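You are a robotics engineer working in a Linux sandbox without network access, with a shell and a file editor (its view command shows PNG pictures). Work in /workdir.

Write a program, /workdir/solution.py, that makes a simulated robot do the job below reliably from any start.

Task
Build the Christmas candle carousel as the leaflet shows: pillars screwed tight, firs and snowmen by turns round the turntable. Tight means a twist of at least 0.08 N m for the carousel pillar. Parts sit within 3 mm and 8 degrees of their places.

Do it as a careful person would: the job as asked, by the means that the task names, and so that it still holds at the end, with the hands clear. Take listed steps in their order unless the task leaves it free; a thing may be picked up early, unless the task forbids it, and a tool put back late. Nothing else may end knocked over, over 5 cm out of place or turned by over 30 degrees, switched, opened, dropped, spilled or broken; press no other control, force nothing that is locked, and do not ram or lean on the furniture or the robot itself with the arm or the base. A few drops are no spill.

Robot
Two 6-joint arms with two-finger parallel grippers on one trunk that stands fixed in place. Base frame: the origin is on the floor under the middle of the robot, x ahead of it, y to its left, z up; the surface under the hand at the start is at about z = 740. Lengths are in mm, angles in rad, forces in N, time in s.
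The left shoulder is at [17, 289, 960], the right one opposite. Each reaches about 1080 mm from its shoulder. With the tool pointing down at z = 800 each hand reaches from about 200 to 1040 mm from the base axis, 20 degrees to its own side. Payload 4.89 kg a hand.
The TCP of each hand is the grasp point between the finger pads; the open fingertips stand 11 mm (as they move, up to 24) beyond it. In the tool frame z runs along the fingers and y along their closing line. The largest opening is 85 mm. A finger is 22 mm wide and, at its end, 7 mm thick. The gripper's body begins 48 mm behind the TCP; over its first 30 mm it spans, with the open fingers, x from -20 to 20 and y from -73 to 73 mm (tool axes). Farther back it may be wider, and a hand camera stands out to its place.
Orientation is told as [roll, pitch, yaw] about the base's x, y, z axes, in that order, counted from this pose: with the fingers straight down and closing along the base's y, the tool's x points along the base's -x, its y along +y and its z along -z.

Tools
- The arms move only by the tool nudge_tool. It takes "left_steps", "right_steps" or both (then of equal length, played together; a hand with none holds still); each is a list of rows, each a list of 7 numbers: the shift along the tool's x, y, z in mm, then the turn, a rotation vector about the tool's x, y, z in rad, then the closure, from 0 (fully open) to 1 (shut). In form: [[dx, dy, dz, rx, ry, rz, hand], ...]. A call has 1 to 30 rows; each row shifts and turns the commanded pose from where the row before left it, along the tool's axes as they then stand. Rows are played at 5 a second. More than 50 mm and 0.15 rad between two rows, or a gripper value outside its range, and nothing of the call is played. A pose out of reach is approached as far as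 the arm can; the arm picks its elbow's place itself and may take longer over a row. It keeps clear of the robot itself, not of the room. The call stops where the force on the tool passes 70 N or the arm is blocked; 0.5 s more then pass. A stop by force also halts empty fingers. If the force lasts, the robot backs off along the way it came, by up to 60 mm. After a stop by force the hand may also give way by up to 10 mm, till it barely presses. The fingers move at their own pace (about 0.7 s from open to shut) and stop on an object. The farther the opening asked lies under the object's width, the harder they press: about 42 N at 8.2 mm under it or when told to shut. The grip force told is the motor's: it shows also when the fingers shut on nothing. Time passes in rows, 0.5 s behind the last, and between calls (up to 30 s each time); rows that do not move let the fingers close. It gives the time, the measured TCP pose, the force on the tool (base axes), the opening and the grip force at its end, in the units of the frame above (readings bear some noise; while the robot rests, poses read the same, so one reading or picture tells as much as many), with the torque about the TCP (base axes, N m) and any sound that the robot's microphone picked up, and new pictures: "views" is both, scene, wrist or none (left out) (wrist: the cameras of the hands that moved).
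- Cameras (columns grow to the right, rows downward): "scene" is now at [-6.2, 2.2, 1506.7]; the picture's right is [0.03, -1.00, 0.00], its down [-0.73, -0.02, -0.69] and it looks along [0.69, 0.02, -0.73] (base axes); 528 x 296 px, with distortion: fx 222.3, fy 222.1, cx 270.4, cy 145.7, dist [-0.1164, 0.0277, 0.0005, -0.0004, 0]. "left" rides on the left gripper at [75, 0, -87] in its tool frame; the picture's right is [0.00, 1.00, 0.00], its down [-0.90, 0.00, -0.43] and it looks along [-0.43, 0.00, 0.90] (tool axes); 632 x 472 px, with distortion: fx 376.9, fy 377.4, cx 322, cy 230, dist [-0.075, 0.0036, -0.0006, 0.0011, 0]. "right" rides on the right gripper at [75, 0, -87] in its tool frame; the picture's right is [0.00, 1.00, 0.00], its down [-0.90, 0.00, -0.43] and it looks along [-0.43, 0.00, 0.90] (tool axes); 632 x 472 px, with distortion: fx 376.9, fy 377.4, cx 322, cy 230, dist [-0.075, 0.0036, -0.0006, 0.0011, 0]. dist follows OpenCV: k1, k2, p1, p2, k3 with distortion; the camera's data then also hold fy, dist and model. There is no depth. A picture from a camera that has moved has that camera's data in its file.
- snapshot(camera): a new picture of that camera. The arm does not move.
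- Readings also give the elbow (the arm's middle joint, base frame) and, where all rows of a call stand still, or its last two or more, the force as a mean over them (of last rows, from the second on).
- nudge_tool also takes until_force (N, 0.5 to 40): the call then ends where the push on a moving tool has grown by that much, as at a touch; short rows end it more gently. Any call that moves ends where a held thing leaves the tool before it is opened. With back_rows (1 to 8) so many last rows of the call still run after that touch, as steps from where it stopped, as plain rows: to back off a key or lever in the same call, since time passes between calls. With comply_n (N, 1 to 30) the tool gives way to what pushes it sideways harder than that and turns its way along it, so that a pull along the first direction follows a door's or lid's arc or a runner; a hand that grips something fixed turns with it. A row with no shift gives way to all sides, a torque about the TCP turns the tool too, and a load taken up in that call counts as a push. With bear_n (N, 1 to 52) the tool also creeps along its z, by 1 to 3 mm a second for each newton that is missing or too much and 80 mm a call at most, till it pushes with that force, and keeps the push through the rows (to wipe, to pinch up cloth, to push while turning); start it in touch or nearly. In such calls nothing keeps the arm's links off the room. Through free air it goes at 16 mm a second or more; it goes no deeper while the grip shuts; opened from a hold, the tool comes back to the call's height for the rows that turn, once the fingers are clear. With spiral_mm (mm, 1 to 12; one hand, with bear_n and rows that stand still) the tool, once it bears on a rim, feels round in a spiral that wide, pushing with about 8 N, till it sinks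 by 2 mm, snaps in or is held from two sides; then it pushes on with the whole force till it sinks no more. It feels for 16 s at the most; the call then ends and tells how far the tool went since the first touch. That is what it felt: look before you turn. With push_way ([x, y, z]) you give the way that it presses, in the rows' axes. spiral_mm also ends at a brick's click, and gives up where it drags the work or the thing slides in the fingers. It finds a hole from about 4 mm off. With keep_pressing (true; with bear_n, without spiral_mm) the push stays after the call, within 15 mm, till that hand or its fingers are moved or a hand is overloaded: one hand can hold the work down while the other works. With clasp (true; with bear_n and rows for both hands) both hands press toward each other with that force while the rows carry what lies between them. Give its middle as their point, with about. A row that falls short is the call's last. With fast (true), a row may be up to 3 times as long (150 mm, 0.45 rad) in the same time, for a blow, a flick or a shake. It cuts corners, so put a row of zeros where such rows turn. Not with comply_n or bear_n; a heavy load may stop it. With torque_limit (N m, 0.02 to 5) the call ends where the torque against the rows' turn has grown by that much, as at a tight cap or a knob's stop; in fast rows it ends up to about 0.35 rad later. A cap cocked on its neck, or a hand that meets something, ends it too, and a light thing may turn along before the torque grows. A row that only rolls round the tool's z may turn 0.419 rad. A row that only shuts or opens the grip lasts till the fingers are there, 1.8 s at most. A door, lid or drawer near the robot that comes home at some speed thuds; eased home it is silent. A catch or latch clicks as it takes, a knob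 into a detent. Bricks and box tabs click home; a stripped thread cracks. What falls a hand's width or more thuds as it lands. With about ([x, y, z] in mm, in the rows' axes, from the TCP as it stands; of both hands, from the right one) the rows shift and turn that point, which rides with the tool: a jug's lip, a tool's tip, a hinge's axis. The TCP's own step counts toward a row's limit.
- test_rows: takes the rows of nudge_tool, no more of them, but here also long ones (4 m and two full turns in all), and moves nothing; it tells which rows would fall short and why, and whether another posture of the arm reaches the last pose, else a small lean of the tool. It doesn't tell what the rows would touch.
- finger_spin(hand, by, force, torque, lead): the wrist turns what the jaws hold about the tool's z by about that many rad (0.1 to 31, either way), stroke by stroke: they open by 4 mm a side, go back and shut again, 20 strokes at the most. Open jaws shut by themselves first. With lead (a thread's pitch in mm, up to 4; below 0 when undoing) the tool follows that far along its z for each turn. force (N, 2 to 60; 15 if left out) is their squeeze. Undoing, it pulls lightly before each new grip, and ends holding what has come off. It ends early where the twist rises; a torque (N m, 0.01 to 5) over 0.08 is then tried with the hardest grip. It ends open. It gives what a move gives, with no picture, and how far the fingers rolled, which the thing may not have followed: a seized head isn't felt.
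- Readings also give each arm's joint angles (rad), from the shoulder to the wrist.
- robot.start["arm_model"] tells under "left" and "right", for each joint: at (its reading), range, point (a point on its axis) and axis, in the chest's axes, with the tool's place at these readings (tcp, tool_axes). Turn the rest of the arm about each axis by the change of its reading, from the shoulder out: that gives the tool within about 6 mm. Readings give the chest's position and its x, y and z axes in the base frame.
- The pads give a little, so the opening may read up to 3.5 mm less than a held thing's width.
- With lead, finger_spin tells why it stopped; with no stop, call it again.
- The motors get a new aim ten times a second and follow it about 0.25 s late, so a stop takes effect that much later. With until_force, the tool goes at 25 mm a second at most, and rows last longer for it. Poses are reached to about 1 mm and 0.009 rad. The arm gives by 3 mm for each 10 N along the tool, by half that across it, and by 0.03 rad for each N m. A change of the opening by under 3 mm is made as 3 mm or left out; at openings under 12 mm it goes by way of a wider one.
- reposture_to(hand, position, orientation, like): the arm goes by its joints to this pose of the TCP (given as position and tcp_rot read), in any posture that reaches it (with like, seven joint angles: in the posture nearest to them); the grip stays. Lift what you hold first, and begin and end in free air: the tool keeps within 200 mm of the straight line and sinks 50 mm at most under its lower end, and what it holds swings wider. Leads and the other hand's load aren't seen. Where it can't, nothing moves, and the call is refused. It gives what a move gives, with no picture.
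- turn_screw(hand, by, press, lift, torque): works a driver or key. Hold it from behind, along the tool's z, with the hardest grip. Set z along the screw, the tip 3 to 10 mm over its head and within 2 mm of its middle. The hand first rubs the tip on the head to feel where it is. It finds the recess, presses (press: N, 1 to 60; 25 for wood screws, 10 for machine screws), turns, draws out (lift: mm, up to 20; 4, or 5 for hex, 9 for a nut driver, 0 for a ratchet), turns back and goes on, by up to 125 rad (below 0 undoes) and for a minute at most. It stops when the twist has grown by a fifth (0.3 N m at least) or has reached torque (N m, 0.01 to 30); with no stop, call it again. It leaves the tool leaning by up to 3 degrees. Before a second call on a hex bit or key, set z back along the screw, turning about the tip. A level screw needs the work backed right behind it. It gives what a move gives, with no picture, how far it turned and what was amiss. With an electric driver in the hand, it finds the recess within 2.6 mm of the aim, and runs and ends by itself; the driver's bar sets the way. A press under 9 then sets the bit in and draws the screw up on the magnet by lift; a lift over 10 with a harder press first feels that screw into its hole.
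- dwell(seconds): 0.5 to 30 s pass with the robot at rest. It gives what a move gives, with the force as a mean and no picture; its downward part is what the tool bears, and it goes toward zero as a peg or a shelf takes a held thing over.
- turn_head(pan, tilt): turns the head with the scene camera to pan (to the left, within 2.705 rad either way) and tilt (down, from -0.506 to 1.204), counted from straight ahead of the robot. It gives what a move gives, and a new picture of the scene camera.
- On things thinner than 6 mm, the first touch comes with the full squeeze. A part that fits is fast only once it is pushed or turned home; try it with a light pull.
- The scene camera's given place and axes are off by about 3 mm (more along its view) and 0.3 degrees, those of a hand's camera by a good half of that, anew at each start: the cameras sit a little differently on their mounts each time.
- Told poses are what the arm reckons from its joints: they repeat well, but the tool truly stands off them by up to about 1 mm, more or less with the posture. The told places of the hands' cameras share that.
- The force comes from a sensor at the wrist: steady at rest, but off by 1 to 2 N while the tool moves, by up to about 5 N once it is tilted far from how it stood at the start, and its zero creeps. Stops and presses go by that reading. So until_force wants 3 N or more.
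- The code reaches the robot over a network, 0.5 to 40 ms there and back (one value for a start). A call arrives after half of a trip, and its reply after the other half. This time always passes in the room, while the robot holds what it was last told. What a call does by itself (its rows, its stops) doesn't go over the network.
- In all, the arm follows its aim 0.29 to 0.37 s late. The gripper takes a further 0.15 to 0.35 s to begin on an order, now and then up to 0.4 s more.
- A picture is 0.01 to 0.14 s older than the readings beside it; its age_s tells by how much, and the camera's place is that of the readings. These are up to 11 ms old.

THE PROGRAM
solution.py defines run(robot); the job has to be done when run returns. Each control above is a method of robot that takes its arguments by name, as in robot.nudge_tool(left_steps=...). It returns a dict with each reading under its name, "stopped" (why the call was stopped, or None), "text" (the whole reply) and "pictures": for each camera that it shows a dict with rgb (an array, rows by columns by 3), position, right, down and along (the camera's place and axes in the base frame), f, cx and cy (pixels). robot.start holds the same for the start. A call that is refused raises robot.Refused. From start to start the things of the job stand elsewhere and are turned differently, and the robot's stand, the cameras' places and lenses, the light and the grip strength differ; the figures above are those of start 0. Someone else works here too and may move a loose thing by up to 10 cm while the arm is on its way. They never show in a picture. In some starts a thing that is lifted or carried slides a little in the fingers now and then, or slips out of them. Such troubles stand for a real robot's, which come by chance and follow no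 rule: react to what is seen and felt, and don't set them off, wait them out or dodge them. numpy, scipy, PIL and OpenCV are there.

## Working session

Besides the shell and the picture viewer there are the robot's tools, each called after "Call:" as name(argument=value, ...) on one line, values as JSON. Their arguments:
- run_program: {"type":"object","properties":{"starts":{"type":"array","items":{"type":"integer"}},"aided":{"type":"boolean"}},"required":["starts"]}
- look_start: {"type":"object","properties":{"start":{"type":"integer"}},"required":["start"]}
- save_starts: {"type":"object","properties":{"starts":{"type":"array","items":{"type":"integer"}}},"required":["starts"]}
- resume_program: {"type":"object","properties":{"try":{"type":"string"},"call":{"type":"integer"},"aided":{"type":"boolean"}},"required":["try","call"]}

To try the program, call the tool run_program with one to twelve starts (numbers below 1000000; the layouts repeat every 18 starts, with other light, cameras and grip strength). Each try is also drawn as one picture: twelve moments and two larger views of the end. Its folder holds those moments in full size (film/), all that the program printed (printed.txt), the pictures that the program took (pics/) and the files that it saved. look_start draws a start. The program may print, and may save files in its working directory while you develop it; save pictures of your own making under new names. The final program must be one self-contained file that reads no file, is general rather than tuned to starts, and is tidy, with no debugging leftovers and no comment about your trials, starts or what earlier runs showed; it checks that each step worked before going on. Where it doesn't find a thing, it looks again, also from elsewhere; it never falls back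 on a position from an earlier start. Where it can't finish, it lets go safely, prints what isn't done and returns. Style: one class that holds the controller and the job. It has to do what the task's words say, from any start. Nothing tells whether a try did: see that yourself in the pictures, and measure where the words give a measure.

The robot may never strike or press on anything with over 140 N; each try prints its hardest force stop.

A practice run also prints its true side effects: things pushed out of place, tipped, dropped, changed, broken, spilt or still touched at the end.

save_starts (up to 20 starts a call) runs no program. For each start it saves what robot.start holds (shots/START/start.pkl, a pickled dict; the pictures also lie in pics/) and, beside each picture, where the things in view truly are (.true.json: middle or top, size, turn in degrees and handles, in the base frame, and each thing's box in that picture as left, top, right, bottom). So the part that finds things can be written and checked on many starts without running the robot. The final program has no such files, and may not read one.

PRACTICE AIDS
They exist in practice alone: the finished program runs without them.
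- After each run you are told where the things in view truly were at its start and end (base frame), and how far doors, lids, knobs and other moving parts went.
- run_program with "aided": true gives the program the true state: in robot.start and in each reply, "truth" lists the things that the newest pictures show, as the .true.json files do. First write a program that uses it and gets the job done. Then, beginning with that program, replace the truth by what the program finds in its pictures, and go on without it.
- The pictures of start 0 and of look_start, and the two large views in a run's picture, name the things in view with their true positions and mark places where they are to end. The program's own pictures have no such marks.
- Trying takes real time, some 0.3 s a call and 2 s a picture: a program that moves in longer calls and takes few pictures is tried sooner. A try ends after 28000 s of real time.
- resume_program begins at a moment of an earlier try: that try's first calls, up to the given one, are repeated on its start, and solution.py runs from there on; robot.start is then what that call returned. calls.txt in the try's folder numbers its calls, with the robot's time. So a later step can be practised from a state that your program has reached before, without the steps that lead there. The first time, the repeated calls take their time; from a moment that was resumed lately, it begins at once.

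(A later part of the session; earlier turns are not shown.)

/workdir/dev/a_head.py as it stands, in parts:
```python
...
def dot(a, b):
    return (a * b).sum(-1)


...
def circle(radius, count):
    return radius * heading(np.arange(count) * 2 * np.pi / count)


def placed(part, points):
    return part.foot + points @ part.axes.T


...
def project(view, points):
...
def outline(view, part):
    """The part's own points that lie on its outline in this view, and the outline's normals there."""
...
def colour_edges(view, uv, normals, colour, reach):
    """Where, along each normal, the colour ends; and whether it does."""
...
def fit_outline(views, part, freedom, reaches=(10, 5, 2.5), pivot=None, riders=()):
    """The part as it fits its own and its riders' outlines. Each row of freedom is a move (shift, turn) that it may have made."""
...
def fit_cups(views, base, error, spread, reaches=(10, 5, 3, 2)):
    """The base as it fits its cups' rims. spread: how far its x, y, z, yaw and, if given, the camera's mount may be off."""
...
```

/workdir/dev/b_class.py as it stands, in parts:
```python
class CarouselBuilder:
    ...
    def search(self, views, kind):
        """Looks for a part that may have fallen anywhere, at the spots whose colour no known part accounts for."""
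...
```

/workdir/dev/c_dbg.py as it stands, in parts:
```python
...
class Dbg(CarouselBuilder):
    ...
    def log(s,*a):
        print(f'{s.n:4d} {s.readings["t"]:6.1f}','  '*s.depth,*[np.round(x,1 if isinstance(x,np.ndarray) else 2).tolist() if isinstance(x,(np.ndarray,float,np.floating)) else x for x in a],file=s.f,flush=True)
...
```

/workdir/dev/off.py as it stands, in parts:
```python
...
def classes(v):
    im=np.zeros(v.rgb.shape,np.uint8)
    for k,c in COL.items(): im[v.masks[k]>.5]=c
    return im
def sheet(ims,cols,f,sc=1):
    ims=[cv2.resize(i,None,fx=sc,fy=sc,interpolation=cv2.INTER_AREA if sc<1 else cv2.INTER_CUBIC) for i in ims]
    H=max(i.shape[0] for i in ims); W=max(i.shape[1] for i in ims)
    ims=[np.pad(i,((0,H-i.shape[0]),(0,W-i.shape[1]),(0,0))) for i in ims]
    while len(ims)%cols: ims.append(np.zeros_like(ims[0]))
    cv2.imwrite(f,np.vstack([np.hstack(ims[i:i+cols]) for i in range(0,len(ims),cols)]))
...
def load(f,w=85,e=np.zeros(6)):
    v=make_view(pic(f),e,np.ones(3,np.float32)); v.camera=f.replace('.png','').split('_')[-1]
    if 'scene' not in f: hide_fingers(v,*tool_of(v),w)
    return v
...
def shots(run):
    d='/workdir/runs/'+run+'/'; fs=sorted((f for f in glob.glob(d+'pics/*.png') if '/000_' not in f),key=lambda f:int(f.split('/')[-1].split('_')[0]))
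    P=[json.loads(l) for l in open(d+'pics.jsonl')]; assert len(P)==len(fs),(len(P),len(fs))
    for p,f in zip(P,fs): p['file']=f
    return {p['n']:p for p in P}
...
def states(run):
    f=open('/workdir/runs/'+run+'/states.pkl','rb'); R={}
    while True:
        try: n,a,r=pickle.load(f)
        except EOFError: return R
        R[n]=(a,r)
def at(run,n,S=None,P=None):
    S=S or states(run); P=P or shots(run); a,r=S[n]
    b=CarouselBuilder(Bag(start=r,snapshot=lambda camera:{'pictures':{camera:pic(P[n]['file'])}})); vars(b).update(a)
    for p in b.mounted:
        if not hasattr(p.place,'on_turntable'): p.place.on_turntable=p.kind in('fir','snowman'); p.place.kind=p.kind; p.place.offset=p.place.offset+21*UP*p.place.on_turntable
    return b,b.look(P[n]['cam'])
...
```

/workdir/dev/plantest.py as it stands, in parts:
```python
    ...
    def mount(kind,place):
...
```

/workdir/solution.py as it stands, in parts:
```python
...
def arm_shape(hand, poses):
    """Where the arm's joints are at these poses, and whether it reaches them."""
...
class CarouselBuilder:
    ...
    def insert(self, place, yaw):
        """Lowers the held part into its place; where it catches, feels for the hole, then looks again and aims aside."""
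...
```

```bash
cd /workdir; sed -n 641,905p dev/b_class.py
```

```text
        return next((part for part in self.mounted if part.kind == 'turntable'), None)

    def part_at(self, place):
        return next((part for part in self.mounted if part.place is place), None)

    def seat_of(self, place):
        """A part as it would sit in this place; None while the turntable that has the place is not mounted."""
        host = self.turntable() if place.on_turntable else self.base
        return host and Bag(kind=place.kind, foot=self.base.foot + host.axes @ place.offset, axes=self.base.axes, place=place)

    def note_mounted(self, part, place):
        part.place, part.foot = place, self.seat_of(place).foot
        part.axes = turn(yaw_of(part if part.kind == 'turntable' else self.base) * UP)
        self.mounted.append(part)

    def line_up(self, place, yaw, aside):
        """Brings the held part by eye just over its place, or that much aside; gives the yaw that the hand then has."""
        hand = self.held.hand
        for _ in range(3):
            view = self.look(hand)
            self.sight_carried(view)
            self.sight_base([view])
            if place.on_turntable:
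                self.sight_turntable(view)
            if place.kind == 'bridge':
                yaw = self.pose(hand)[3] + wrap(yaw_of(self.base) - yaw_of(self.carried()), np.pi)
            point = self.seat_of(place).foot + (PARTS[place.kind].entry - PARTS[place.kind].seat + 6) * UP + aside
            correction = length((point - self.carried().foot)[:2])
            if correction > 16:
                raise Setback("the %s's place has moved" % place.kind)
            self.follow(hand, [unwound(hand, self.carrying_pose(point, yaw))[0]], 8)
            if correction < 4:
                break
        self.settle(hand, point, self.held.foot)
        return yaw

    def height(self):
        return self.carried().foot[2] - self.base.foot[2]

    def sink(self, hand, spec):
        """Lowers the held part till it bears on something."""
        stages = [(spec.entry - 4, 1), (172, 4)] if self.held.kind == 'bridge' else []
        for end, step in stages + [(spec.seat - 7, 1)]:
            if self.height() > end + 0.5 and not self.lift(hand, end - self.height(), step, until_force=4):
                return
        raise Setback('there is nothing under the ' + self.held.kind)

    def push_down(self, hand, rows, **options):
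        self.play(hand, [np.zeros(6)] * rows, bear_n=5, push_way=[float(x) for x in -self.tool(hand)[1][2]], **options)

    def insert(self, place, yaw):
        """Lowers the held part into its place; where it catches, feels for the hole, then looks again and aims aside."""
        hand, spec = self.held.hand, PARTS[place.kind]
        seated = spec.seat + min(0.4 * (spec.entry - spec.seat), 5)
        self.travel(hand, self.carrying_pose(self.seat_of(place).foot + (spec.entry - spec.seat + 24) * UP, yaw))
        for aside in (np.zeros(3), np.zeros(3), *circle(1.6, 4)):
            yaw = self.line_up(place, yaw, aside)
            self.sink(hand, spec)
            for _ in range(2):
                if self.height() > spec.seat + 1.5:
                    self.push_down(hand, 8)
                before = self.height()
                if before > seated:
                    self.push_down(hand, 2, spiral_mm=4)
                if self.height() < seated:
                    return
                if self.height() > before - 2:
                    break
            self.lift(hand, spec.entry + 10 - self.height(), 8)
        raise Setback('the %s does not go into its place' % place.kind)

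    def fill(self, place):
        """Mounts the part that is easiest to get in this place, or first moves it to where it can be got."""
        parts = [part for part in self.loose if part.kind == place.kind]
        if not parts:
            raise Setback('a %s is not to be found' % place.kind)
        if not any(map(stands, parts)):
            return self.tidy(parts[0])
        if place.on_turntable:
            self.present(place)
        goal, drop = self.seat_of(place), PARTS[place.kind].entry - PARTS[place.kind].seat
        reached = (self.put_options(hand, goal, grip, drop)[1].max() > -np.inf for hand in SIDE for grip in grips_for(goal, True))
        if not (self.base_drawn or any(reached)) and self.draw_base_nearer():
            return
        parts = sorted(filter(stands, parts), key=lambda part: length(part.foot - goal.foot))
        for tight in (False, True):
            for part in parts:
                plan = self.plan(part, goal, drop, tight)
                if plan:
                    return self.mount_part(part, place, plan)
            if self.restand(parts[0], goal, drop, tight):
                return
        raise Setback('no grip leads the %s to its place' % place.kind)

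    def draw_base_nearer(self):
        """Slides the base a little toward the robot by an empty cup; tells whether it could."""
        around = np.vstack([self.clutter, all_balls(self.loose)])
        cups = [place for place in self.undone()[::-1] if place.kind == 'candle']
        for shift, place in product(BASE_SHIFT * heading(np.pi + np.array([0, 0.6, -0.6])), cups):
            cup = Bag(kind='base', foot=placed(self.base, place.offset * [1, 1, 0]), axes=self.base.axes, place=None)
            gap = (length(around[:, :2] - (self.base.foot + shift)[:2]) - around[:, 3]).min()
            plan = gap > 97 and self.plan(cup, cup, 0, False)
            if plan:
                self.close_in(cup, plan, plan.take[3])
                self.squeeze(cup, plan)
                self.base_drawn = True
                self.follow(plan.hand, [self.pose(plan.hand) + np.r_[shift, 0, 0]], 3)
                self.move_base(shifted(self.base, np.r_[shift, 0, 0, 0], self.base.foot))
                self.set_opening(plan.hand, plan.grip.width + 9)
                self.withdraw(plan.hand, cup)
                self.find_base_again(plan.hand)
                return True
        return False

    def mount_part(self, part, place, plan):
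        if part.kind == 'fan':
            self.sight_base([self.look_from(plan.hand, self.base.foot + 31 * UP, -0.45 * SIDE[plan.hand], 0.1)])
        self.take(part, plan)
        self.insert(place, plan.put[3])
        part = self.let_go()
        self.note_mounted(part, place)
        view = self.look(plan.hand)
        self.sight_base([view])
        if self.undone() and self.in_place([view], part) < 0.5:
            self.inspect()
        if not self.part_at(place):
            raise Setback('the %s did not stay in its place' % part.kind)

    def twist(self, sweep, angle, pace, **options):
        """Turns the hand clockwise about the upright line through its grip; gives how far it went."""
        before, count, tilt = self.pose(sweep.hand)[3], int(np.ceil(abs(angle) / pace)), sweep.grip.tilt
        if tilt:
            options['about'] = [float(x) for x in sweep.grip.in_tool]
        axis = np.array([0, 0, 0, np.sin(tilt), 0, np.cos(tilt)])
        self.play(sweep.hand, [axis * angle / count for _ in range(count)], **options)
        return before - self.pose(sweep.hand)[3]

    def torque(self, hand):
        self.readings = self.robot.dwell(seconds=0.5)
        return self.readings[hand + '_ft_torque'][2]

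    def screw_tight(self, pillar):
        """Screws a pillar down its stud, stroke by stroke, till it takes a firm twist."""
        sweep, place = self.plan_sweep(pillar, 5.4), pillar.place
        hand, pace, most = sweep.hand, 0.14 if sweep.grip.tilt else 0.4, max(place.turned, THREAD) + 8
        self.close_in(pillar, sweep, sweep.high)
        while not place.tight and place.turned < most:
            self.squeeze(pillar, sweep)
            quick = min(sweep.high - sweep.low, THREAD - 0.8 - place.turned)
            if quick > 0.05:
                place.turned += self.twist(sweep, quick, pace, torque_limit=0.2)
            left, twist = self.pose(hand)[3] - sweep.low, None
            if left > 0.3:
                for _ in range(4):
                    if self.readings[hand + '_force'][2] < 5:
                        self.lift(hand, -2, 1)
                place.turned += self.twist(sweep, min(left, max(THREAD + 0.35 - place.turned, 0.5)), 0.045, torque_limit=0.17)
                twist = self.torque(hand)
            self.set_opening(hand, sweep.grip.width + 11)
            place.offset[2] = PARTS['pillar'].seat - min(place.turned, THREAD) / (2 * np.pi)
            pillar.foot[2] = TABLE + place.offset[2]
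            place.tight = twist is not None and self.torque(hand) - twist > TIGHT and place.turned > THREAD - 3
            if not place.tight:
                self.twist(sweep, self.pose(hand)[3] - sweep.high, pace)
                self.follow(hand, grip_poses(pillar, sweep.grip, sweep.high))
        self.withdraw(hand, pillar)
        if not place.tight:
            raise Setback('the pillar does not take hold on its stud')
        self.find_base_again(hand)

    def present(self, place):
        """Turns the turntable by its rod till this socket lies on the side where figures are best put in."""
        turntable, options = self.turntable(), []

        def owing(side):
            return wrap(yaw_of(turntable) + bearing(place.offset) - side)

        figures = np.mean([part.foot for part in self.loose if part.kind in ('fir', 'snowman')], axis=0)
        for hand, side in product(SIDE, yaw_of(self.base) + np.array([-1, 1]) * np.pi / 2):
            goal = Bag(kind='fir', foot=turntable.foot + SOCKET * heading(side) + 5 * UP, axes=np.eye(3))
            worth = self.grip_options(hand, goal, grips_for(goal, True)[0], 33, (0, 12, 40, 80), 12)[1].max()
            options.append((worth + 3 * SIDE[hand] * np.sign(figures[1] - turntable.foot[1]) - 0.5 * abs(owing(side)), side))
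        side = max(options)[1]
        for _ in range(6):
            if abs(owing(side)) < 0.15:
                return
            sweep = self.plan_sweep(turntable, abs(owing(side)) + 0.05)
            start, end = (sweep.high, sweep.low) if owing(side) > 0 else (sweep.low, sweep.high)
            self.close_in(turntable, sweep, start)
            self.squeeze(turntable, sweep)
            angle = wrap(owing(side) - (start - end)) + start - end
            went = self.twist(sweep, np.clip(angle, min(start - end, 0), max(start - end, 0)), 0.13)
            self.play(sweep.hand, [np.zeros(6)] * 2)
            self.set_opening(sweep.hand, sweep.grip.width + 11)
            self.withdraw(sweep.hand, turntable)
            turntable.axes = turn(-went * UP) @ turntable.axes
            self.sight(self.look(sweep.hand), turntable)
        raise Setback('the turntable does not stay as it is turned')

    # ---- The job

    def undone(self):
        return [place for place in self.places if not self.part_at(place) or place.kind == 'pillar' and not place.tight]

    def next_step(self):
        """Clears the carousel of what has fallen on it, else goes on with the leaflet; looks it over when all is mounted."""
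        place = self.undone()[0]
        astray = [part for part in self.loose if length(balls_of(part)[:, :2] - self.base.foot[:2]).min() < 85]
        if astray:
            self.tidy(astray[0])
        elif self.part_at(place):
            self.screw_tight(self.part_at(place))
        else:
            self.fill(place)
        if not self.undone():
            self.inspect()
            if self.undone():
                raise Setback('the %s is not in its place' % self.undone()[0].kind)

    def stand_back(self):
        """Lets go of what is held, low over whatever is beneath if there is no better place, and takes both hands away."""
        try:
            self.free_hands()
        except Setback as setback:
            print('Setback:', setback)
        for hand in SIDE:
            try:
                if self.held and self.held.hand == hand:
                    self.lift(hand, TABLE - self.pose(hand)[2], 3, until_force=4)
                    self.let_go()
                self.park(hand)
            except Setback:
                with suppress(Setback):
                    self.follow(hand, [raised(self.pose(hand), max(TABLE + 340 - self.pose(hand)[2], 0))], 20)

    def build(self):
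        """Works step by step; after a setback it frees the hands, looks over the table and goes on from what it finds."""
        surveyed = False
        for _ in range(MOST_STEPS):
            try:
                if not surveyed:
                    self.free_hands()
                    self.survey()
                    self.places, surveyed = self.places or self.list_places(), True
                before = len(self.undone())
                if before:
                    self.next_step()
                if len(self.undone()) < before:
                    self.failures = 0
            except Setback as setback:
                print('Setback:', setback)
                self.failures, surveyed = self.failures + 1, False
            if self.failures > MOST_FAILURES or surveyed and not self.undone():
                break
        self.stand_back()
        if not self.places:
            print('Not done: nothing is built.')
        elif self.undone():
            print('Not done:', ', '.join(place.kind + ' (not tight)' * bool(self.part_at(place)) for place in self.undone()))
        else:
            print('The carousel is built.')


def run(robot):
    CarouselBuilder(robot).build()
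```

```bash
cd /workdir; sed -n 126p runs/018_start58/log.txt; grep -nE "^ ?(2[2-3][0-9]|17[0-9]) " runs/018_start58/calls.txt | sed -n 1,3p | cut -c1-200; awk -F'[ :]+' '{print}' runs/018_start58/calls.txt | grep -n " 54[0-9]\.\| 53[0-9]\.\| 55[0-2]\." | cut -c1-220; ls runs/018_start58/film
```

```text
 268  545.4        !! ['the right forearm leant on something, up to 76 N', 'hardest press of base, trunk or arm so far: 74 N', 'stops so far: 1', 'stopped in row 22 (right hand): the arm was blocked (forearm on something o snowman from [847.5, -77.4, 751.0] at [576.7, -32.9, 770.5]
170:170 339.0 s snapshot
171:171 344.3 s nudge_tool
172:172 345.6 s nudge_tool
264:264 530.4 s nudge_tool
265:265 532.0 s nudge_tool
266:266 540.6 s nudge_tool
267:267 545.4 s nudge_tool
268:268 551.0 s nudge_tool
269:269 552.2 s nudge_tool
00_0s.png
01_37s.png
02_75s.png
03_120s.png
04_181s.png
05_227s.png
06_317s.png
07_394s.png
08_551s.png
09_755s.png
10_841s.png
11_984s.png
```

View /workdir/runs/018_start58/film/08_551s.png

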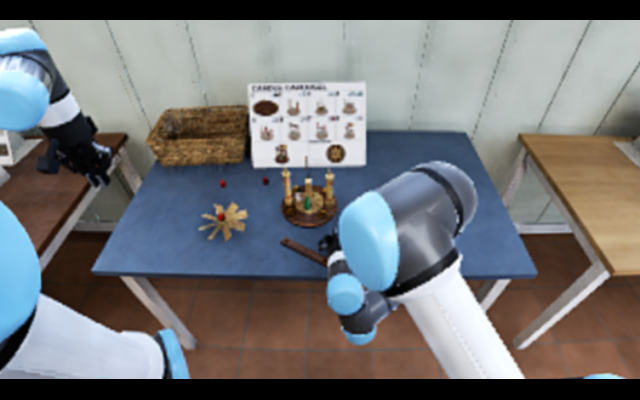

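```bash
cd /workdir; cat dev/off.py; python3 - <<'E'
import sys; sys.path.insert(0,'dev')
import pickle, numpy as np, glob
import solution as S
for tilt in (-1.15,):
    P=np.array([[576.7,-32.9,770.5,3.14,tilt]])
    a=S.arm_shape('right',P)
    for s,e,r in a.tubes: print(s.round(),e.round(),r)
for r in sorted(glob.glob('runs/018_*')):
    f=open(r+'/states.pkl','rb'); last=None
    try:
        while 1: last=pickle.load(f)
    except EOFError: pass
    print(r,last[1]['front'],end='; ')
E
```

```text
import json,glob,cv2,numpy as np,sys,time
exec(open('/workdir/dev/a_head.py').read()+open('/workdir/dev/b_class.py').read())
np.set_printoptions(precision=2,suppress=True,linewidth=160)
def pic(f):
    f=f.replace('.png',''); d=json.load(open(f+'.json')); d['rgb']=cv2.imread(f+'.png')[...,::-1].copy(); return d
COL={'table':(90,50,20),'red':(0,0,255),'green':(0,220,0),'white':(255,255,255),'brown':(20,70,140),'wood':(120,200,230),'brass':(0,255,255)}
def classes(v):
    im=np.zeros(v.rgb.shape,np.uint8)
    for k,c in COL.items(): im[v.masks[k]>.5]=c
    return im
def sheet(ims,cols,f,sc=1):
    ims=[cv2.resize(i,None,fx=sc,fy=sc,interpolation=cv2.INTER_AREA if sc<1 else cv2.INTER_CUBIC) for i in ims]
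    H=max(i.shape[0] for i in ims); W=max(i.shape[1] for i in ims)
    ims=[np.pad(i,((0,H-i.shape[0]),(0,W-i.shape[1]),(0,0))) for i in ims]
    while len(ims)%cols: ims.append(np.zeros_like(ims[0]))
    cv2.imwrite(f,np.vstack([np.hstack(ims[i:i+cols]) for i in range(0,len(ims),cols)]))
def tool_of(v):
    Rc=np.array([[0,1,0],[-.90,0,-.43],[-.43,0,.90]]).T; u,_,vt=np.linalg.svd(Rc); A=v.told_R@(u@vt).T
    return v.told_p-A@np.array([75.7,-.6,-87.2]),A
def load(f,w=85,e=np.zeros(6)):
    v=make_view(pic(f),e,np.ones(3,np.float32)); v.camera=f.replace('.png','').split('_')[-1]
    if 'scene' not in f: hide_fingers(v,*tool_of(v),w)
    return v
def thing_of(t,z=0):
    k=[k for k in PARTS if k in t['name']][0]
    return Bag(kind=k,foot=np.r_[t['centre'][:2],t['foot_top_z'][0]+z],axes=turn(UP*np.radians(t['yaw'])))
def overlay(v,r,size=40):
    uv=project(v,placed(r,outline(v,r)[0])); c=((uv.min(0)+uv.max(0))/2).astype(int); size=max(size,int((uv.max(0)-uv.min(0)).max()/2+20)); k=280/size
    M=np.array([[k,0,-(c[0]-size)*k],[0,k,-(c[1]-size)*k]],float)
    im=cv2.warpAffine(np.clip(255*(v.rgb/255)**.7,0,255).astype(np.uint8)[...,::-1].copy(),M,(560,560),flags=cv2.INTER_CUBIC)
    for q in uv: cv2.circle(im,tuple(np.round(M@np.r_[q,1]).astype(int).tolist()),1,(255,0,255),-1)
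    return im[::-1,::-1].copy()
def stub():
    st={'t':0}
    for h,s in SIDE.items(): st.update({h+'_position':[480,500*s,1080],h+'_tcp_rot':[0,0,0],h+'_width':85})
    return CarouselBuilder(Bag(start=st))
def shots(run):
    d='/workdir/runs/'+run+'/'; fs=sorted((f for f in glob.glob(d+'pics/*.png') if '/000_' not in f),key=lambda f:int(f.split('/')[-1].split('_')[0]))
    P=[json.loads(l) for l in open(d+'pics.jsonl')]; assert len(P)==len(fs),(len(P),len(fs))
    for p,f in zip(P,fs): p['file']=f
    return {p['n']:p for p in P}
import pickle
def states(run):
    f=open('/workdir/runs/'+run+'/states.pkl','rb'); R={}
    while True:
        try: n,a,r=pickle.load(f)
        except EOFError: return R
        R[n]=(a,r)
def at(run,n,S=None,P=None):
    S=S or states(run); P=P or shots(run); a,r=S[n]
    b=CarouselBuilder(Bag(start=r,snapshot=lambda camera:{'pictures':{camera:pic(P[n]['file'])}})); vars(b).update(a)
    for p in b.mounted:
        if not hasattr(p.place,'on_turntable'): p.place.on_turntable=p.kind in('fir','snowman'); p.place.kind=p.kind; p.place.offset=p.place.offset+21*UP*p.place.on_turntable
    return b,b.look(P[n]['cam'])
def restock(run,b):
    S=states(run); P=shots(run); ns=[n for n in P if P[n]['why'] in('overview','look_from','look_at')][:14]
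    V=[remount(at(run,n,S,P)[1],b.mount[P[n]['cam']]) for n in ns]
    c=stub(); c.front=b.front; c.take_stock(V); b.clutter,b.room=c.clutter,c.room; return V
def topview(b,f,extra=()):
    im=np.full((800,1300,3),255,np.uint8)
    for B,c in((b.obstacles(),None),*extra):
        for x,y,z,r in B[B[:,2].argsort()]:
            h=int(np.clip((z-740)*1.2,0,255)); cv2.circle(im,(int(650-y),int(1200-x)),int(r),c or (255-h,120,h),1 if c else -1)
    cv2.imwrite(f,im)
[[472. -33. 817.]] [[338. -33. 878.]] 41
[[356. -33. 869.]] [[317. -62. 782.]] 44
[[317. -62. 782.]] [[ 397. -169.  782.]] 50
[[ 397. -169.  782.]] [[ 356. -200. 1171.]] 52
runs/018_start54 452.5; runs/018_start55 505.0; runs/018_start58 450.0; runs/018_start59 550.0; runs/018_start60 450.0; runs/018_start62 540.0; runs/018_start66 447.5; runs/018_start67 502.5; runs/018_start69 552.5; runs/018_start70 497.5; runs/018_start71 595.0; runs/018_start74 450.0; 
```

```bash
cd /workdir; cat > dev/lg.sh <<'E'
awk -v a=$2 -v b=$3 '$1>=a && $1<=b' /workdir/runs/$1/log.txt | grep -v "!! \['hardest press" | sed "s/'out': //; s/'no': /n/; s/'cup': /c/; s/'nc': /n/; s/  */ /g" | cut -c1-${4:-170}
E
echo 62; sh dev/lg.sh 018_start62 308 322; sh dev/lg.sh 018_start62 350 362; echo 70; sh dev/lg.sh 018_start70 380 396; echo 58;  sh dev/lg.sh 018_start58 334 345; sh dev/lg.sh 018_start58 418 430; echo 71; sh dev/lg.sh 018_start71 350 378
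```

```text
62
 308 623.0 base [880.1, -55.3, 739.9] 162.7 moved [-0.1, -0.2, -0.1] -0.0 {0.82, n301, c0.96, n101}
 308 623.0 STEP fill candle
 308 623.0 plan candle [660.0, -220.0, 744.0] ('left', 0.6, 42, 0, 10.2, [-0.65, 0.6, -1.44, 0.6]) 1.09
 312 636.7 sight candle [658.3, -218.0, 744.0] moved [-1.7, 2.0, 0.0] {0.64, n149} true d[0.7, -0.0, 0.2] z744.0 tilt0 yaw67.0
 315 642.1 settle 1 [0.5, 0.5, -0.1]
 318 645.3 held candle d [-0.1, -0.6, 1.1] w 15.6 {0.74, n136} true d[0.2, 0.2, -0.4] z783.0 tilt1 yaw66.0
 320 655.5 held candle d [-0.1, -0.3, 1.6] w 15.6 {0.74, n135} true d[0.6, -0.8, -1.1] z794.0 tilt0 yaw21.0
 320 655.5 base [880.1, -55.3, 739.9] 162.7 moved [0.0, 0.0, 0.0] 0.0 {0.27, n220, c0.08, n90}
 320 655.5 SETBACK the base is not where it was seen
 320 655.5 STEP free_hands 
 350 715.8 base [880.2, -55.5, 739.8] 162.64 moved [1.7, -0.5, -0.2] -1.27 {0.72, n742, c0.97, n420}
 350 715.8 STEP fill candle
 350 715.8 plan candle [727.5, -220.0, 740.0] ('left', 0.6, 42, 0, 8.8, [-0.65, 0.6, -1.44, 0.6]) 2.25
 354 729.7 sight candle [728.9, -218.6, 740.0] moved [1.4, 1.4, 0.0] {0.91, n149} true d[0.1, 0.6, 0.2] z740.0 tilt0 yaw28.0
 356 734.0 settle 0 [0.2, -0.1, 0.2]
 359 737.2 held candle d [0.2, -0.3, -0.1] w 16.0 {0.79, n134} true d[-0.9, 0.7, 0.6] z778.0 tilt1 yaw28.0
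 361 747.0 held candle d [-0.1, -0.4, -0.4] w 16.0 {0.79, n135} true d[-0.3, 0.2, 0.4] z794.0 tilt0 yaw-17.0
 361 747.0 base [880.2, -55.5, 739.8] 162.64 moved [0.0, 0.0, 0.0] 0.0 {0.23, n240, c0.27, n96}
 361 747.0 SETBACK the base is not where it was seen
 361 747.0 STEP free_hands 
70
 380 768.6 held bridge d [1.5, -0.4, -0.6] w 24.1 {0.77, n263} true d[-0.9, 0.9, 0.6] z975.0 tilt0 yaw-21.0
 380 768.6 base [823.3, -67.1, 740.0] 159.18 moved [-0.6, -0.1, 0.0] -0.05 {0.83, n334, c0.41, n113}
 383 773.7 settle 2 [0.5, 0.5, -0.1]
 386 781.7 sink bridge 165.0 seat 143.5 entry 211
 387 784.0 push bridge 158.6 [-0.4, 0.2, -6.4]
 388 784.0 !! ['the right tool went since the first touch: [2.3, -2.2, 0.4]'] bridge from [656.4, -93.0, 740.0] at [795.2, -59.2, 909.3]
 388 804.2 feel bridge 142.39 [1.6, -2.6, -16.2]
 391 807.2 base [822.8, -68.5, 740.0] 159.09 moved [-0.5, -1.4, 0.0] -0.09 {0.91, n328, c0.68, n60}
 391 807.2 STEP fill finial
 391 807.2 plan finial [935.0, 137.5, 740.0] ('left', 0.5, 14, 0, 14.9, [-0.13, 0.5, -0.39, 0.5]) 0.27
 395 818.8 sight finial [935.4, 138.5, 740.0] moved [0.4, 1.0, 0.0] {0.83, n85} true d[-1.4, 1.5, -0.4] z740.0 tilt0 yaw104.0
58
 334 673.1 held candle d [-0.8, -0.5, 0.2] w 16.1 {0.77, n78} true d[-0.8, 1.8, 0.2] z778.0 tilt0 yaw86.0
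 336 680.9 held candle d [0.4, -1.1, 0.2] w 16.1 {0.66, n79} true d[1.0, 1.9, -0.2] z794.0 tilt1 yaw-40.0
 336 680.9 base [713.5, 64.4, 740.2] 84.85 moved [-0.4, -1.8, 0.1] -0.39 {0.82, n250, c0.6, n75}
 337 682.8 settle 0 [-0.0, -0.1, 0.0]
 338 685.4 sink candle 28.98 seat 18 entry 31
 339 687.6 push candle 28.68 [-0.2, -0.1, -0.3]
 340 687.6 !! ['the left tool went since the first touch: [-2.6, -0.4, -0.1]', 'hardest press of base, trunk or arm so far: 74 N', 'stops so far: 1'] candle from [726.1, 
 340 705.7 feel candle 17.64 [-1.9, 0.0, -11.0]
 343 708.9 base [712.5, 63.3, 740.2] 85.97 moved [-1.0, -1.1, 0.0] 1.12 {0.81, n340, c0.59, n69}
 343 708.9 STEP fill candle
 343 708.9 plan candle [495.0, -147.5, 740.0] ('left', 0, 42, 0, 22.3, [-0.79, 0.0, -0.39, 0.0]) 1.07
 418 863.8 held finial d [-0.1, -0.9, -0.5] w 19.9 {0.82, n59} true d[-0.5, 1.0, 0.3] z778.0 tilt0 yaw-149.0
 420 869.5 held finial d [0.1, -0.3, 0.9] w 19.9 {0.68, n59} true d[-0.4, 1.4, -1.0] z932.0 tilt0 yaw129.0
 420 869.5 base [712.9, 63.2, 739.9] 86.67 moved [0.0, -2.5, 0.0] 0.59 {0.74, n279, c0.55, n60}
 423 873.6 settle 2 [0.4, 0.3, -0.2]
 424 876.1 sink finial 166.09 seat 155 entry 167
 425 878.4 push finial 159.89 [0.2, 0.2, -6.2]
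 426 878.4 !! ['the left tool went since the first touch: [2.6, 10.1, -0.9]', 'hardest press of base, trunk or arm so far: 74 N', 'stops so far: 1'] finial from [830.6, 2
 426 892.0 feel finial 154.99 [2.8, 10.0, -4.9]
 429 895.2 base [704.6, 74.9, 739.9] 78.26 moved [-8.3, 11.6, 0.0] -8.41 {0.75, n341, c0.33, n95}
 429 895.2 STEP fill finial
 429 895.2 plan finial [817.5, 377.5, 740.0] ('left', 0, 14, 0, 18.9, [0.13, 0.0, -1.7, 0.0]) 1.34
71
 350 741.4 held candle d [-0.0, -0.3, -0.4] w 15.6 {0.72, n101} true d[-0.3, 1.5, 0.3] z778.0 tilt0 yaw19.0
 352 747.0 held candle d [-0.2, -0.1, -0.1] w 15.6 {0.76, n104} true d[0.1, 0.4, 0.5] z796.0 tilt0 yaw35.0
 352 747.0 base [844.2, 50.3, 740.0] 76.33 moved [1.3, -0.3, 0.0] 0.91 {0.83, n254, c0.68, n80}
 353 749.1 settle 0 [-0.3, 0.1, 0.6]
 354 752.1 sink candle 28.95 seat 18 entry 31
 355 754.3 push candle 23.65 [-0.3, -0.1, -5.3]
 356 754.3 !! ['the left tool went since the first touch: [1.8, 1.2, -0.1]'] candle from [745.5, -238.2, 740.0] at [806.1, 114.6, 812.2]
 356 772.7 feel candle 18.07 [2.0, 0.4, -5.6]
 359 775.8 base [844.0, 50.5, 740.1] 74.3 moved [-0.2, 0.2, 0.1] -2.03 {0.81, n414, c0.78, n91}
 359 775.8 STEP fill candle
 359 775.8 plan candle [795.0, -272.5, 740.0] ('right', 0.2, 42, 0, 22.5, [-0.0, 0.2, 0.26, 0.2]) 1.06
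 363 787.5 sight candle [794.7, -268.9, 740.0] moved [-0.3, 3.6, 0.0] {0.86, n108} true d[-0.7, 0.9, 0.2] z740.0 tilt0 yaw108.0
 365 791.5 settle 0 [0.2, 0.2, -0.7]
 368 794.4 held candle d [0.0, -0.2, 0.1] w 16.0 {0.84, n89} true d[-1.7, 0.3, -0.2] z778.0 tilt1 yaw108.0
 370 799.2 held candle d [-0.2, -0.0, -0.1] w 16.0 {0.66, n90} true d[-0.7, 0.3, 0.3] z795.0 tilt1 yaw123.0
 370 799.2 base [844.7, 50.7, 740.1] 73.99 moved [0.7, 0.2, -0.0] -0.31 {0.82, n299, c0.79, n70}
 371 801.5 settle 0 [-0.2, 0.5, -0.0]
 372 804.8 sink candle 28.72 seat 18 entry 31
 373 807.0 push candle 24.33 [0.3, 0.1, -4.4]
 374 807.0 !! ['the right tool went since the first touch: [-5.1, -4.1, -0.1]'] candle from [794.7, -268.9, 740.0] at [774.7, 11.0, 812.3]
 374 825.7 feel candle 17.63 [-4.9, -4.0, -6.7]
 377 829.0 base [840.5, 46.9, 740.1] 74.34 moved [-4.2, -3.8, 0.0] 0.35 {0.75, n421, c0.66, n65}
 377 829.0 STEP fill bridge
 377 829.0 plan bridge [650.0, 55.0, 740.0] ('left', 0, 7, -30, 18.1, [-1.37, 0.0, 1.3, 0.0]) 0.84
```

```bash
cd /workdir; cat > /tmp/t1.py <<'E'
exec(open('/workdir/dev/off.py').read())
run='018_start62'; S=states(run); P=shots(run)
ims=[]
for n in (320,361):
    b,v=at(run,n,S,P)
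    im=np.clip(255*(v.rgb/255)**.7,0,255).astype(np.uint8)[...,::-1].copy()
    im=cv2.resize(im,None,fx=1.5,fy=1.5)
    for part in [b.base]+[p for p in b.mounted if p.kind=='candle']:
        for q in project(v,placed(part,outline(v,part)[0])): cv2.circle(im,tuple(np.round(q*1.5).astype(int).tolist()),1,(255,0,255),-1)
    ims.append(im)
    print([ (t['name'],t['centre'],t['yaw']) for t in P[n]['truth'] if 'base' in t['name']], b.base.foot, b.mount)
    if n==320: ims.append(cv2.resize(classes(v)+np.uint8(v.masks['plain'][...,None]*128),None,fx=1.5,fy=1.5))
sheet(ims[:2],2,'/workdir/dev/o.png',0.85)
E
python3 /tmp/t1.py
```

```text
[('carousel base', [880.0, -54.0, 755.0], 163.0)] [880.14 -55.3  739.94] {'scene': array([0., 0., 0., 0., 0., 0.]), 'left': array([ 1.1 ,  0.94, -0.8 , -0.  ,  0.  ,  0.  ]), 'right': array([ 0.62,  1.12,  0.08, -0.  ,  0.  ,  0.  ])}Traceback (most recent call last):
  File "/tmp/t1.py", line 12, in <module>
    if n==320: ims.append(cv2.resize(classes(v)+np.uint8(v.masks['plain'][...,None]*128),None,fx=1.5,fy=1.5))
                                     ~~~~~~~^^^
  File "<string>", line 9, in classes
KeyError: 'white'
```

View /workdir/dev/o.png

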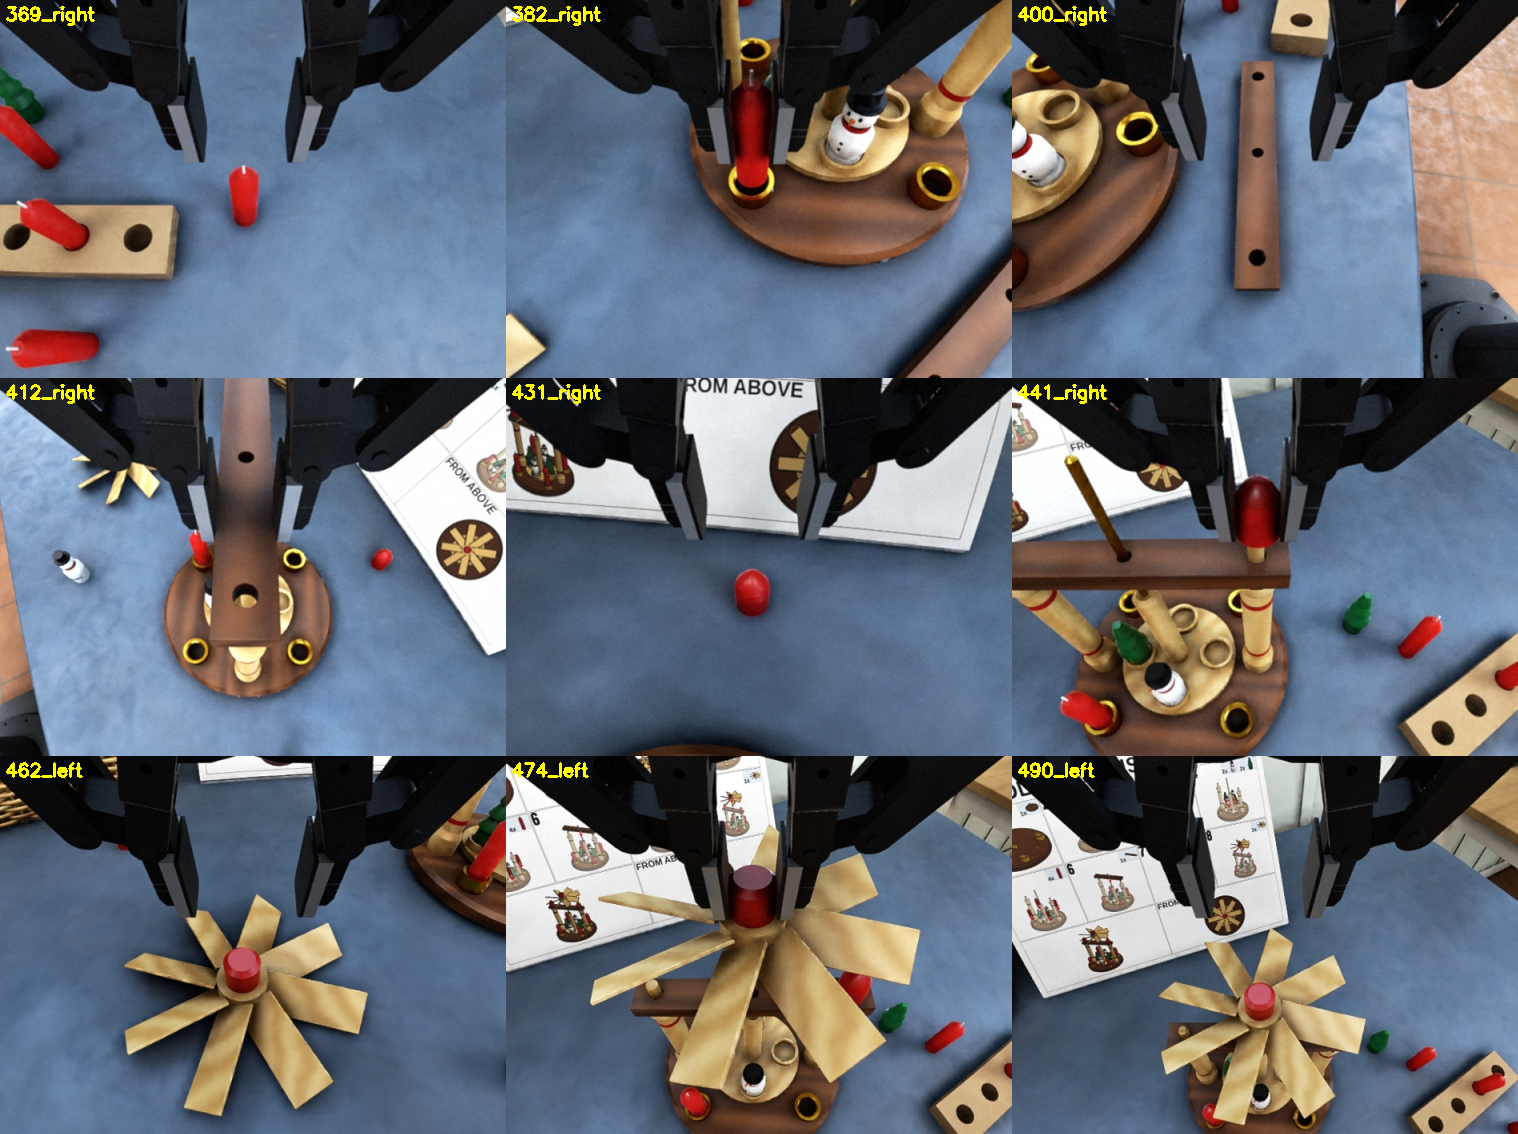

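```bash
cd /workdir; sed -i "s/'white':(255,255,255)/'plain':(255,255,255)/" dev/off.py; sed -i 's/classes(v)+np.uint8(v.masks\[.plain.\]\[...,None\]\*128)/classes(v)/' /tmp/t1.py; python3 /tmp/t1.py | cut -c1-100
```

```text
[('carousel base', [880.0, -54.0, 755.0], 163.0)] [880.14 -55.3  739.94] {'scene': array([0., 0., 0.
[('carousel base', [880.0, -54.0, 755.0], 163.0)] [880.19 -55.5  739.8 ] {'scene': array([0., 0., 0.
```

View /workdir/dev/o.png

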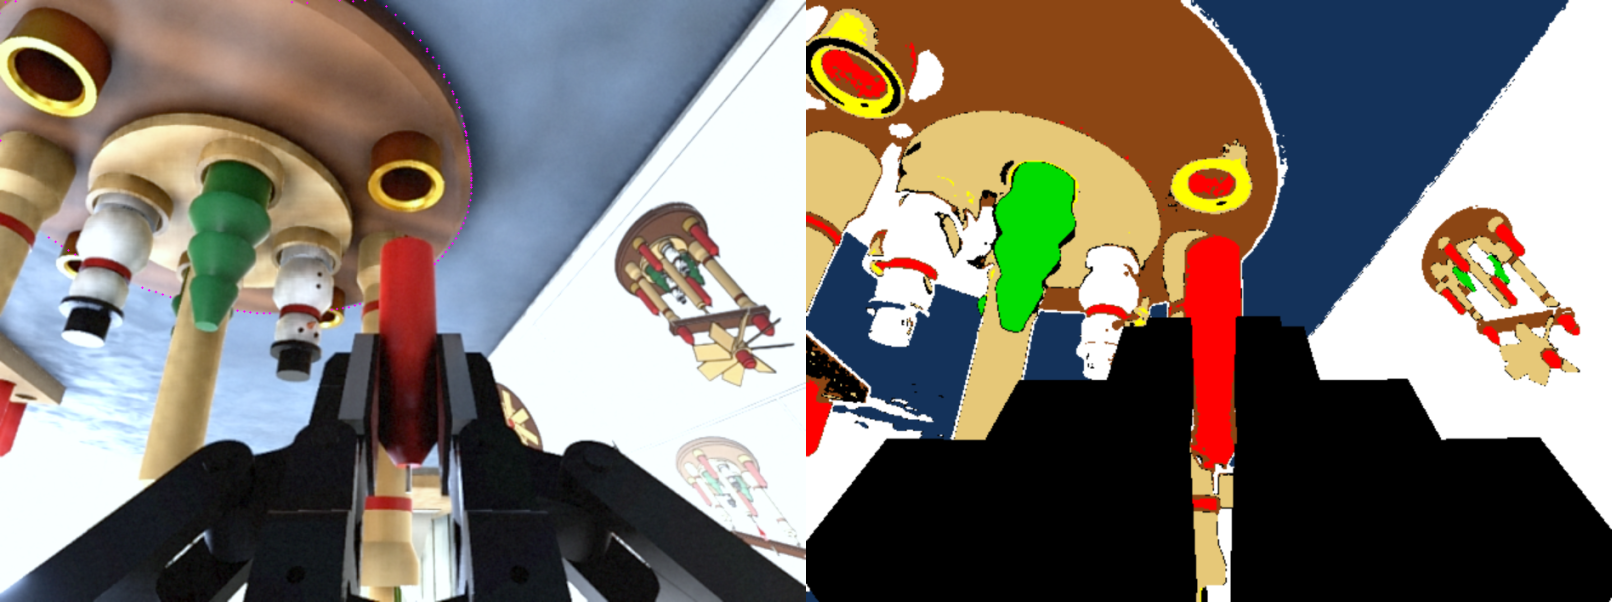

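```bash
cd /workdir; cat > /tmp/t2.py <<'E'
exec(open('/workdir/dev/off.py').read())
run='018_start62'; S=states(run); P=shots(run)
for n in (320,361):
    b,v=at(run,n,S,P)
    fr=np.diag([10, 10, 0, 0, 0, 0.03])[[0,1]]
    for reaches in ((18,10,5,2.5),(10,5,2.5),(5,2.5)):
        s=fit_outline([v],b.base,fr,reaches); c=fit_cups([v],s,b.mount['left'],[3,3,.3,.03])
        print(n,reaches,s.foot-b.base.foot,round(s.support,2),s.shown,'cups',c.foot-b.base.foot,round(c.support,2),c.shown)
    c=fit_cups([v],b.base,b.mount['left'],[3,3,.3,.03]); print('cups only',c.foot-b.base.foot,round(c.support,2),c.shown)
    pts,nr=outline(v,b.base); uv=project(v,placed(b.base,pts)); e,f=colour_edges(v,uv,nr,'brown',18)
    print(np.round(dot(e-uv,nr)[f][::4]).astype(int), f.mean())
E
python3 /tmp/t2.py
```

```text
320 (18, 10, 5, 2.5) [ 2.01 -8.43  0.  ] 0.27 220 cups [ 2.81 -6.57  0.07] 0.08 90
320 (10, 5, 2.5) [-0.5   0.08  0.  ] 0.55 174 cups [-0.12  0.88 -0.17] 0.61 96
320 (5, 2.5) [-0.5  0.1  0. ] 0.55 174 cups [-0.12  0.88 -0.17] 0.61 96
cups only [-0.12  0.88 -0.17] 0.61 96
[ -4 -15   0  -1  -1   0   8   2  -1  -3  -1  -4  -1  -1  -1  -1   0   0   0   0   1  -2  -3  -5  -6  -7  -8  -9  -1 -11 -13  -2 -15] 0.75
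361 (18, 10, 5, 2.5) [ 0.7  -7.09  0.  ] 0.23 240 cups [ 1.66 -0.91 -0.03] 0.27 96
361 (10, 5, 2.5) [-1.02  0.69  0.  ] 0.53 187 cups [-0.45  1.18 -0.18] 0.58 100
361 (5, 2.5) [-1.02  0.67  0.  ] 0.52 196 cups [-0.45  1.17 -0.19] 0.58 100
cups only [-0.45  1.17 -0.19] 0.58 100
[-18  -1   0 -13  -1  -1  -1  -8  -1  -2  -1  -2  -2  -2  -2  -2  -2  -1  -1  -1  -1  -1  -2   0   0  -5   0  -8  -9 -10 -10 -13 -13 -14 -15] 0.6881188118811881
```

```bash
cd /workdir; cat > dev/drag.py <<'E'
import sys,re,numpy as np
for r in sys.argv[1:]:
    last=None; step=''; out=[]; first=None
    for l in open(r+'/log.txt'):
        if 'STEP' in l: step=' '.join(l.split()[3:5])
        m=re.search(r' base \[(.*?)\] (\S+) moved',l)
        if m:
            p=np.array(eval(m[1]))[:2]; y=float(m[2])
            if first is None: first=(p,y)
            if last is not None:
                d=np.linalg.norm(p-last[0]); a=(y-last[1]+45)%90-45
                if d>4 or abs(a)>3: out.append(f'{l.split()[0]}:{step} {d:.0f}mm {a:.0f}deg')
            last=(p,y)
    print(r[-6:],'; '.join(out))
E
python3 dev/drag.py runs/018_start*; python3 dev/rel.py runs/018_start* | tail -30 | cut -c1-200
```

```text
tart54 
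tart55 
tart58 429:fill finial 14mm -8deg
tart59 86:screw_tight pillar 2mm -4deg
tart60 
tart62 
tart66 
tart67 
tart69 
tart70 173:screw_tight pillar 20mm -14deg
tart71 326:draw_base_nearer 24mm -8deg; 377:fill candle 6mm 0deg
tart74 
pillar 24 first-go 24 mean [-0.  0.] sd [0.5 0.6] ok errs max [1.2 1.3 1.4 1.7]
    
turntable 12 first-go 12 mean [ 0.1 -0.1] sd [0.6 0.5] ok errs max [1.  1.  1.1 1.6]
    
snowman 24 first-go 23 mean [-0.3 -0.4] sd [0.6 0.7] ok errs max [1.4 1.5 1.8 1.9]
     69:1.2>2.0p-2
fir 24 first-go 22 mean [-0.4 -0.6] sd [0.5 0.5] ok errs max [1.3 1.4 1.4 1.4]
     62:1.2>2.8p3 62:1.8>2.5p0
candle 48 first-go 34 mean [-0.3  0.1] sd [0.5 0.8] ok errs max [1.4 1.5 1.6 1.8]
     54:0.6>10.3p-0 54:0.4>13.0p13f-0 55:0.9>9.1p-1 58:0.6>11.0p11f-0 58:0.7>10.5p-0 59:1.3>6.6p2 60:0.7>10.4p-0 60:1.4>9.5p1 62:1.8>11.4p11f-0 66:1.1>6.6p0 69:1.1>10.3p10f-1 70:1.4>9.7p2 71:0.7>10.9p
bridge 12 first-go 10 mean [-0.1 -0. ] sd [0.5 0.6] ok errs max [0.9 1.1 1.2 1.4]
     67:0.4>20.7p18f-1 70:0.3>21.5p15f-1
finial 24 first-go 17 mean [-0.1 -0.2] sd [0.7 0.7] ok errs max [1.1 1.2 1.6 2.1]
     55:1.9>9.9p0 58:1.1>11.1p5f-0 58:1.7>2.0p2 62:1.4>11.1p11f1 66:0.8>11.5p11f1 66:0.3>8.9p2 70:0.3>9.5p9f-0
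fan 12 first-go 12 mean [0.1 0.1] sd [0.4 0.6] ok errs max [0.9 0.9 1.  1.3]
    
```

```bash
cd /workdir; sh dev/lg.sh 018_start70 40 175 150 | grep -v "settle\|plan\|held\|sight" | head -50; grep -c . runs/018_start70/log.txt
```

```text
 44 96.3 base [825.2, -51.0, 740.0] 173.45 moved [0.7, -1.0, 0.0] -0.77 {0.67, n148, c1.0, n70}
 48 105.1 sink pillar 20.86 seat 22 entry 30
 51 108.2 base [825.7, -50.9, 740.1] 173.49 moved [0.5, 0.0, 0.0] 0.04 {0.64, n136, c0.98, n58}
 51 108.2 STEP screw_tight pillar
 51 108.2 sweep right 0.3 -0.94 1.76
 61 132.8 twist 2.7 2.7 press 0.1 -0.08
 66 145.8 twist 2.7 2.7 press 0.6 -0.07
 71 158.7 twist 2.7 2.7 press -0.2 -0.09
 76 171.7 twist 2.7 2.7 press -0.5 -0.07
 81 184.9 twist 2.7 2.7 press 0.0 -0.11
 86 197.7 twist 2.7 2.7 press 0.4 -0.08
 91 210.6 twist 2.7 2.71 press 0.2 -0.06
 96 223.4 twist 2.7 2.7 press 0.2 -0.06
 101 236.2 twist 2.7 2.7 press -0.3 -0.08
 108 253.2 twist 1.17 0.87 press 6.9 -0.1
 109 254.3 torque -0.14
 111 256.5 torque 0.01
 115 261.9 base [826.2, -48.0, 740.0] 172.59 moved [0.0, 0.4, -0.0] 0.09 {0.69, n293, c1.0, n160}
 115 261.9 STEP fill pillar
 128 286.5 base [826.6, -48.6, 740.0] 172.63 moved [0.4, -0.6, 0.1] 0.03 {0.69, n211, c0.99, n96}
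 131 293.7 sink pillar 22.2 seat 22 entry 30
 134 296.8 base [825.6, -48.3, 740.1] 173.23 moved [-1.0, 0.2, 0.0] 0.6 {0.75, n237, c1.0, n135}
 134 296.8 STEP screw_tight pillar
 134 296.8 sweep left 0 -3.12 2.28
 143 316.2 twist 5.4 5.39 press -0.1 0.0
 148 328.4 twist 5.4 5.4 press 0.4 0.0
 153 340.8 twist 5.4 5.4 press -0.3 0.01
 158 353.0 twist 5.4 5.4 press 0.4 0.01
 163 362.9 twist 2.73 2.73 press 1.1 0.03
 166 372.9 twist 1.15 1.04 press 7.1 -0.14
 167 374.0 torque -0.12
 169 376.2 torque 0.02
 173 382.6 base [823.6, -67.9, 740.0] 159.08 moved [0.0, -1.5, -0.0] 0.32 {0.83, n294, c1.0, n160}
 173 382.6 STEP fill turntable
245
```

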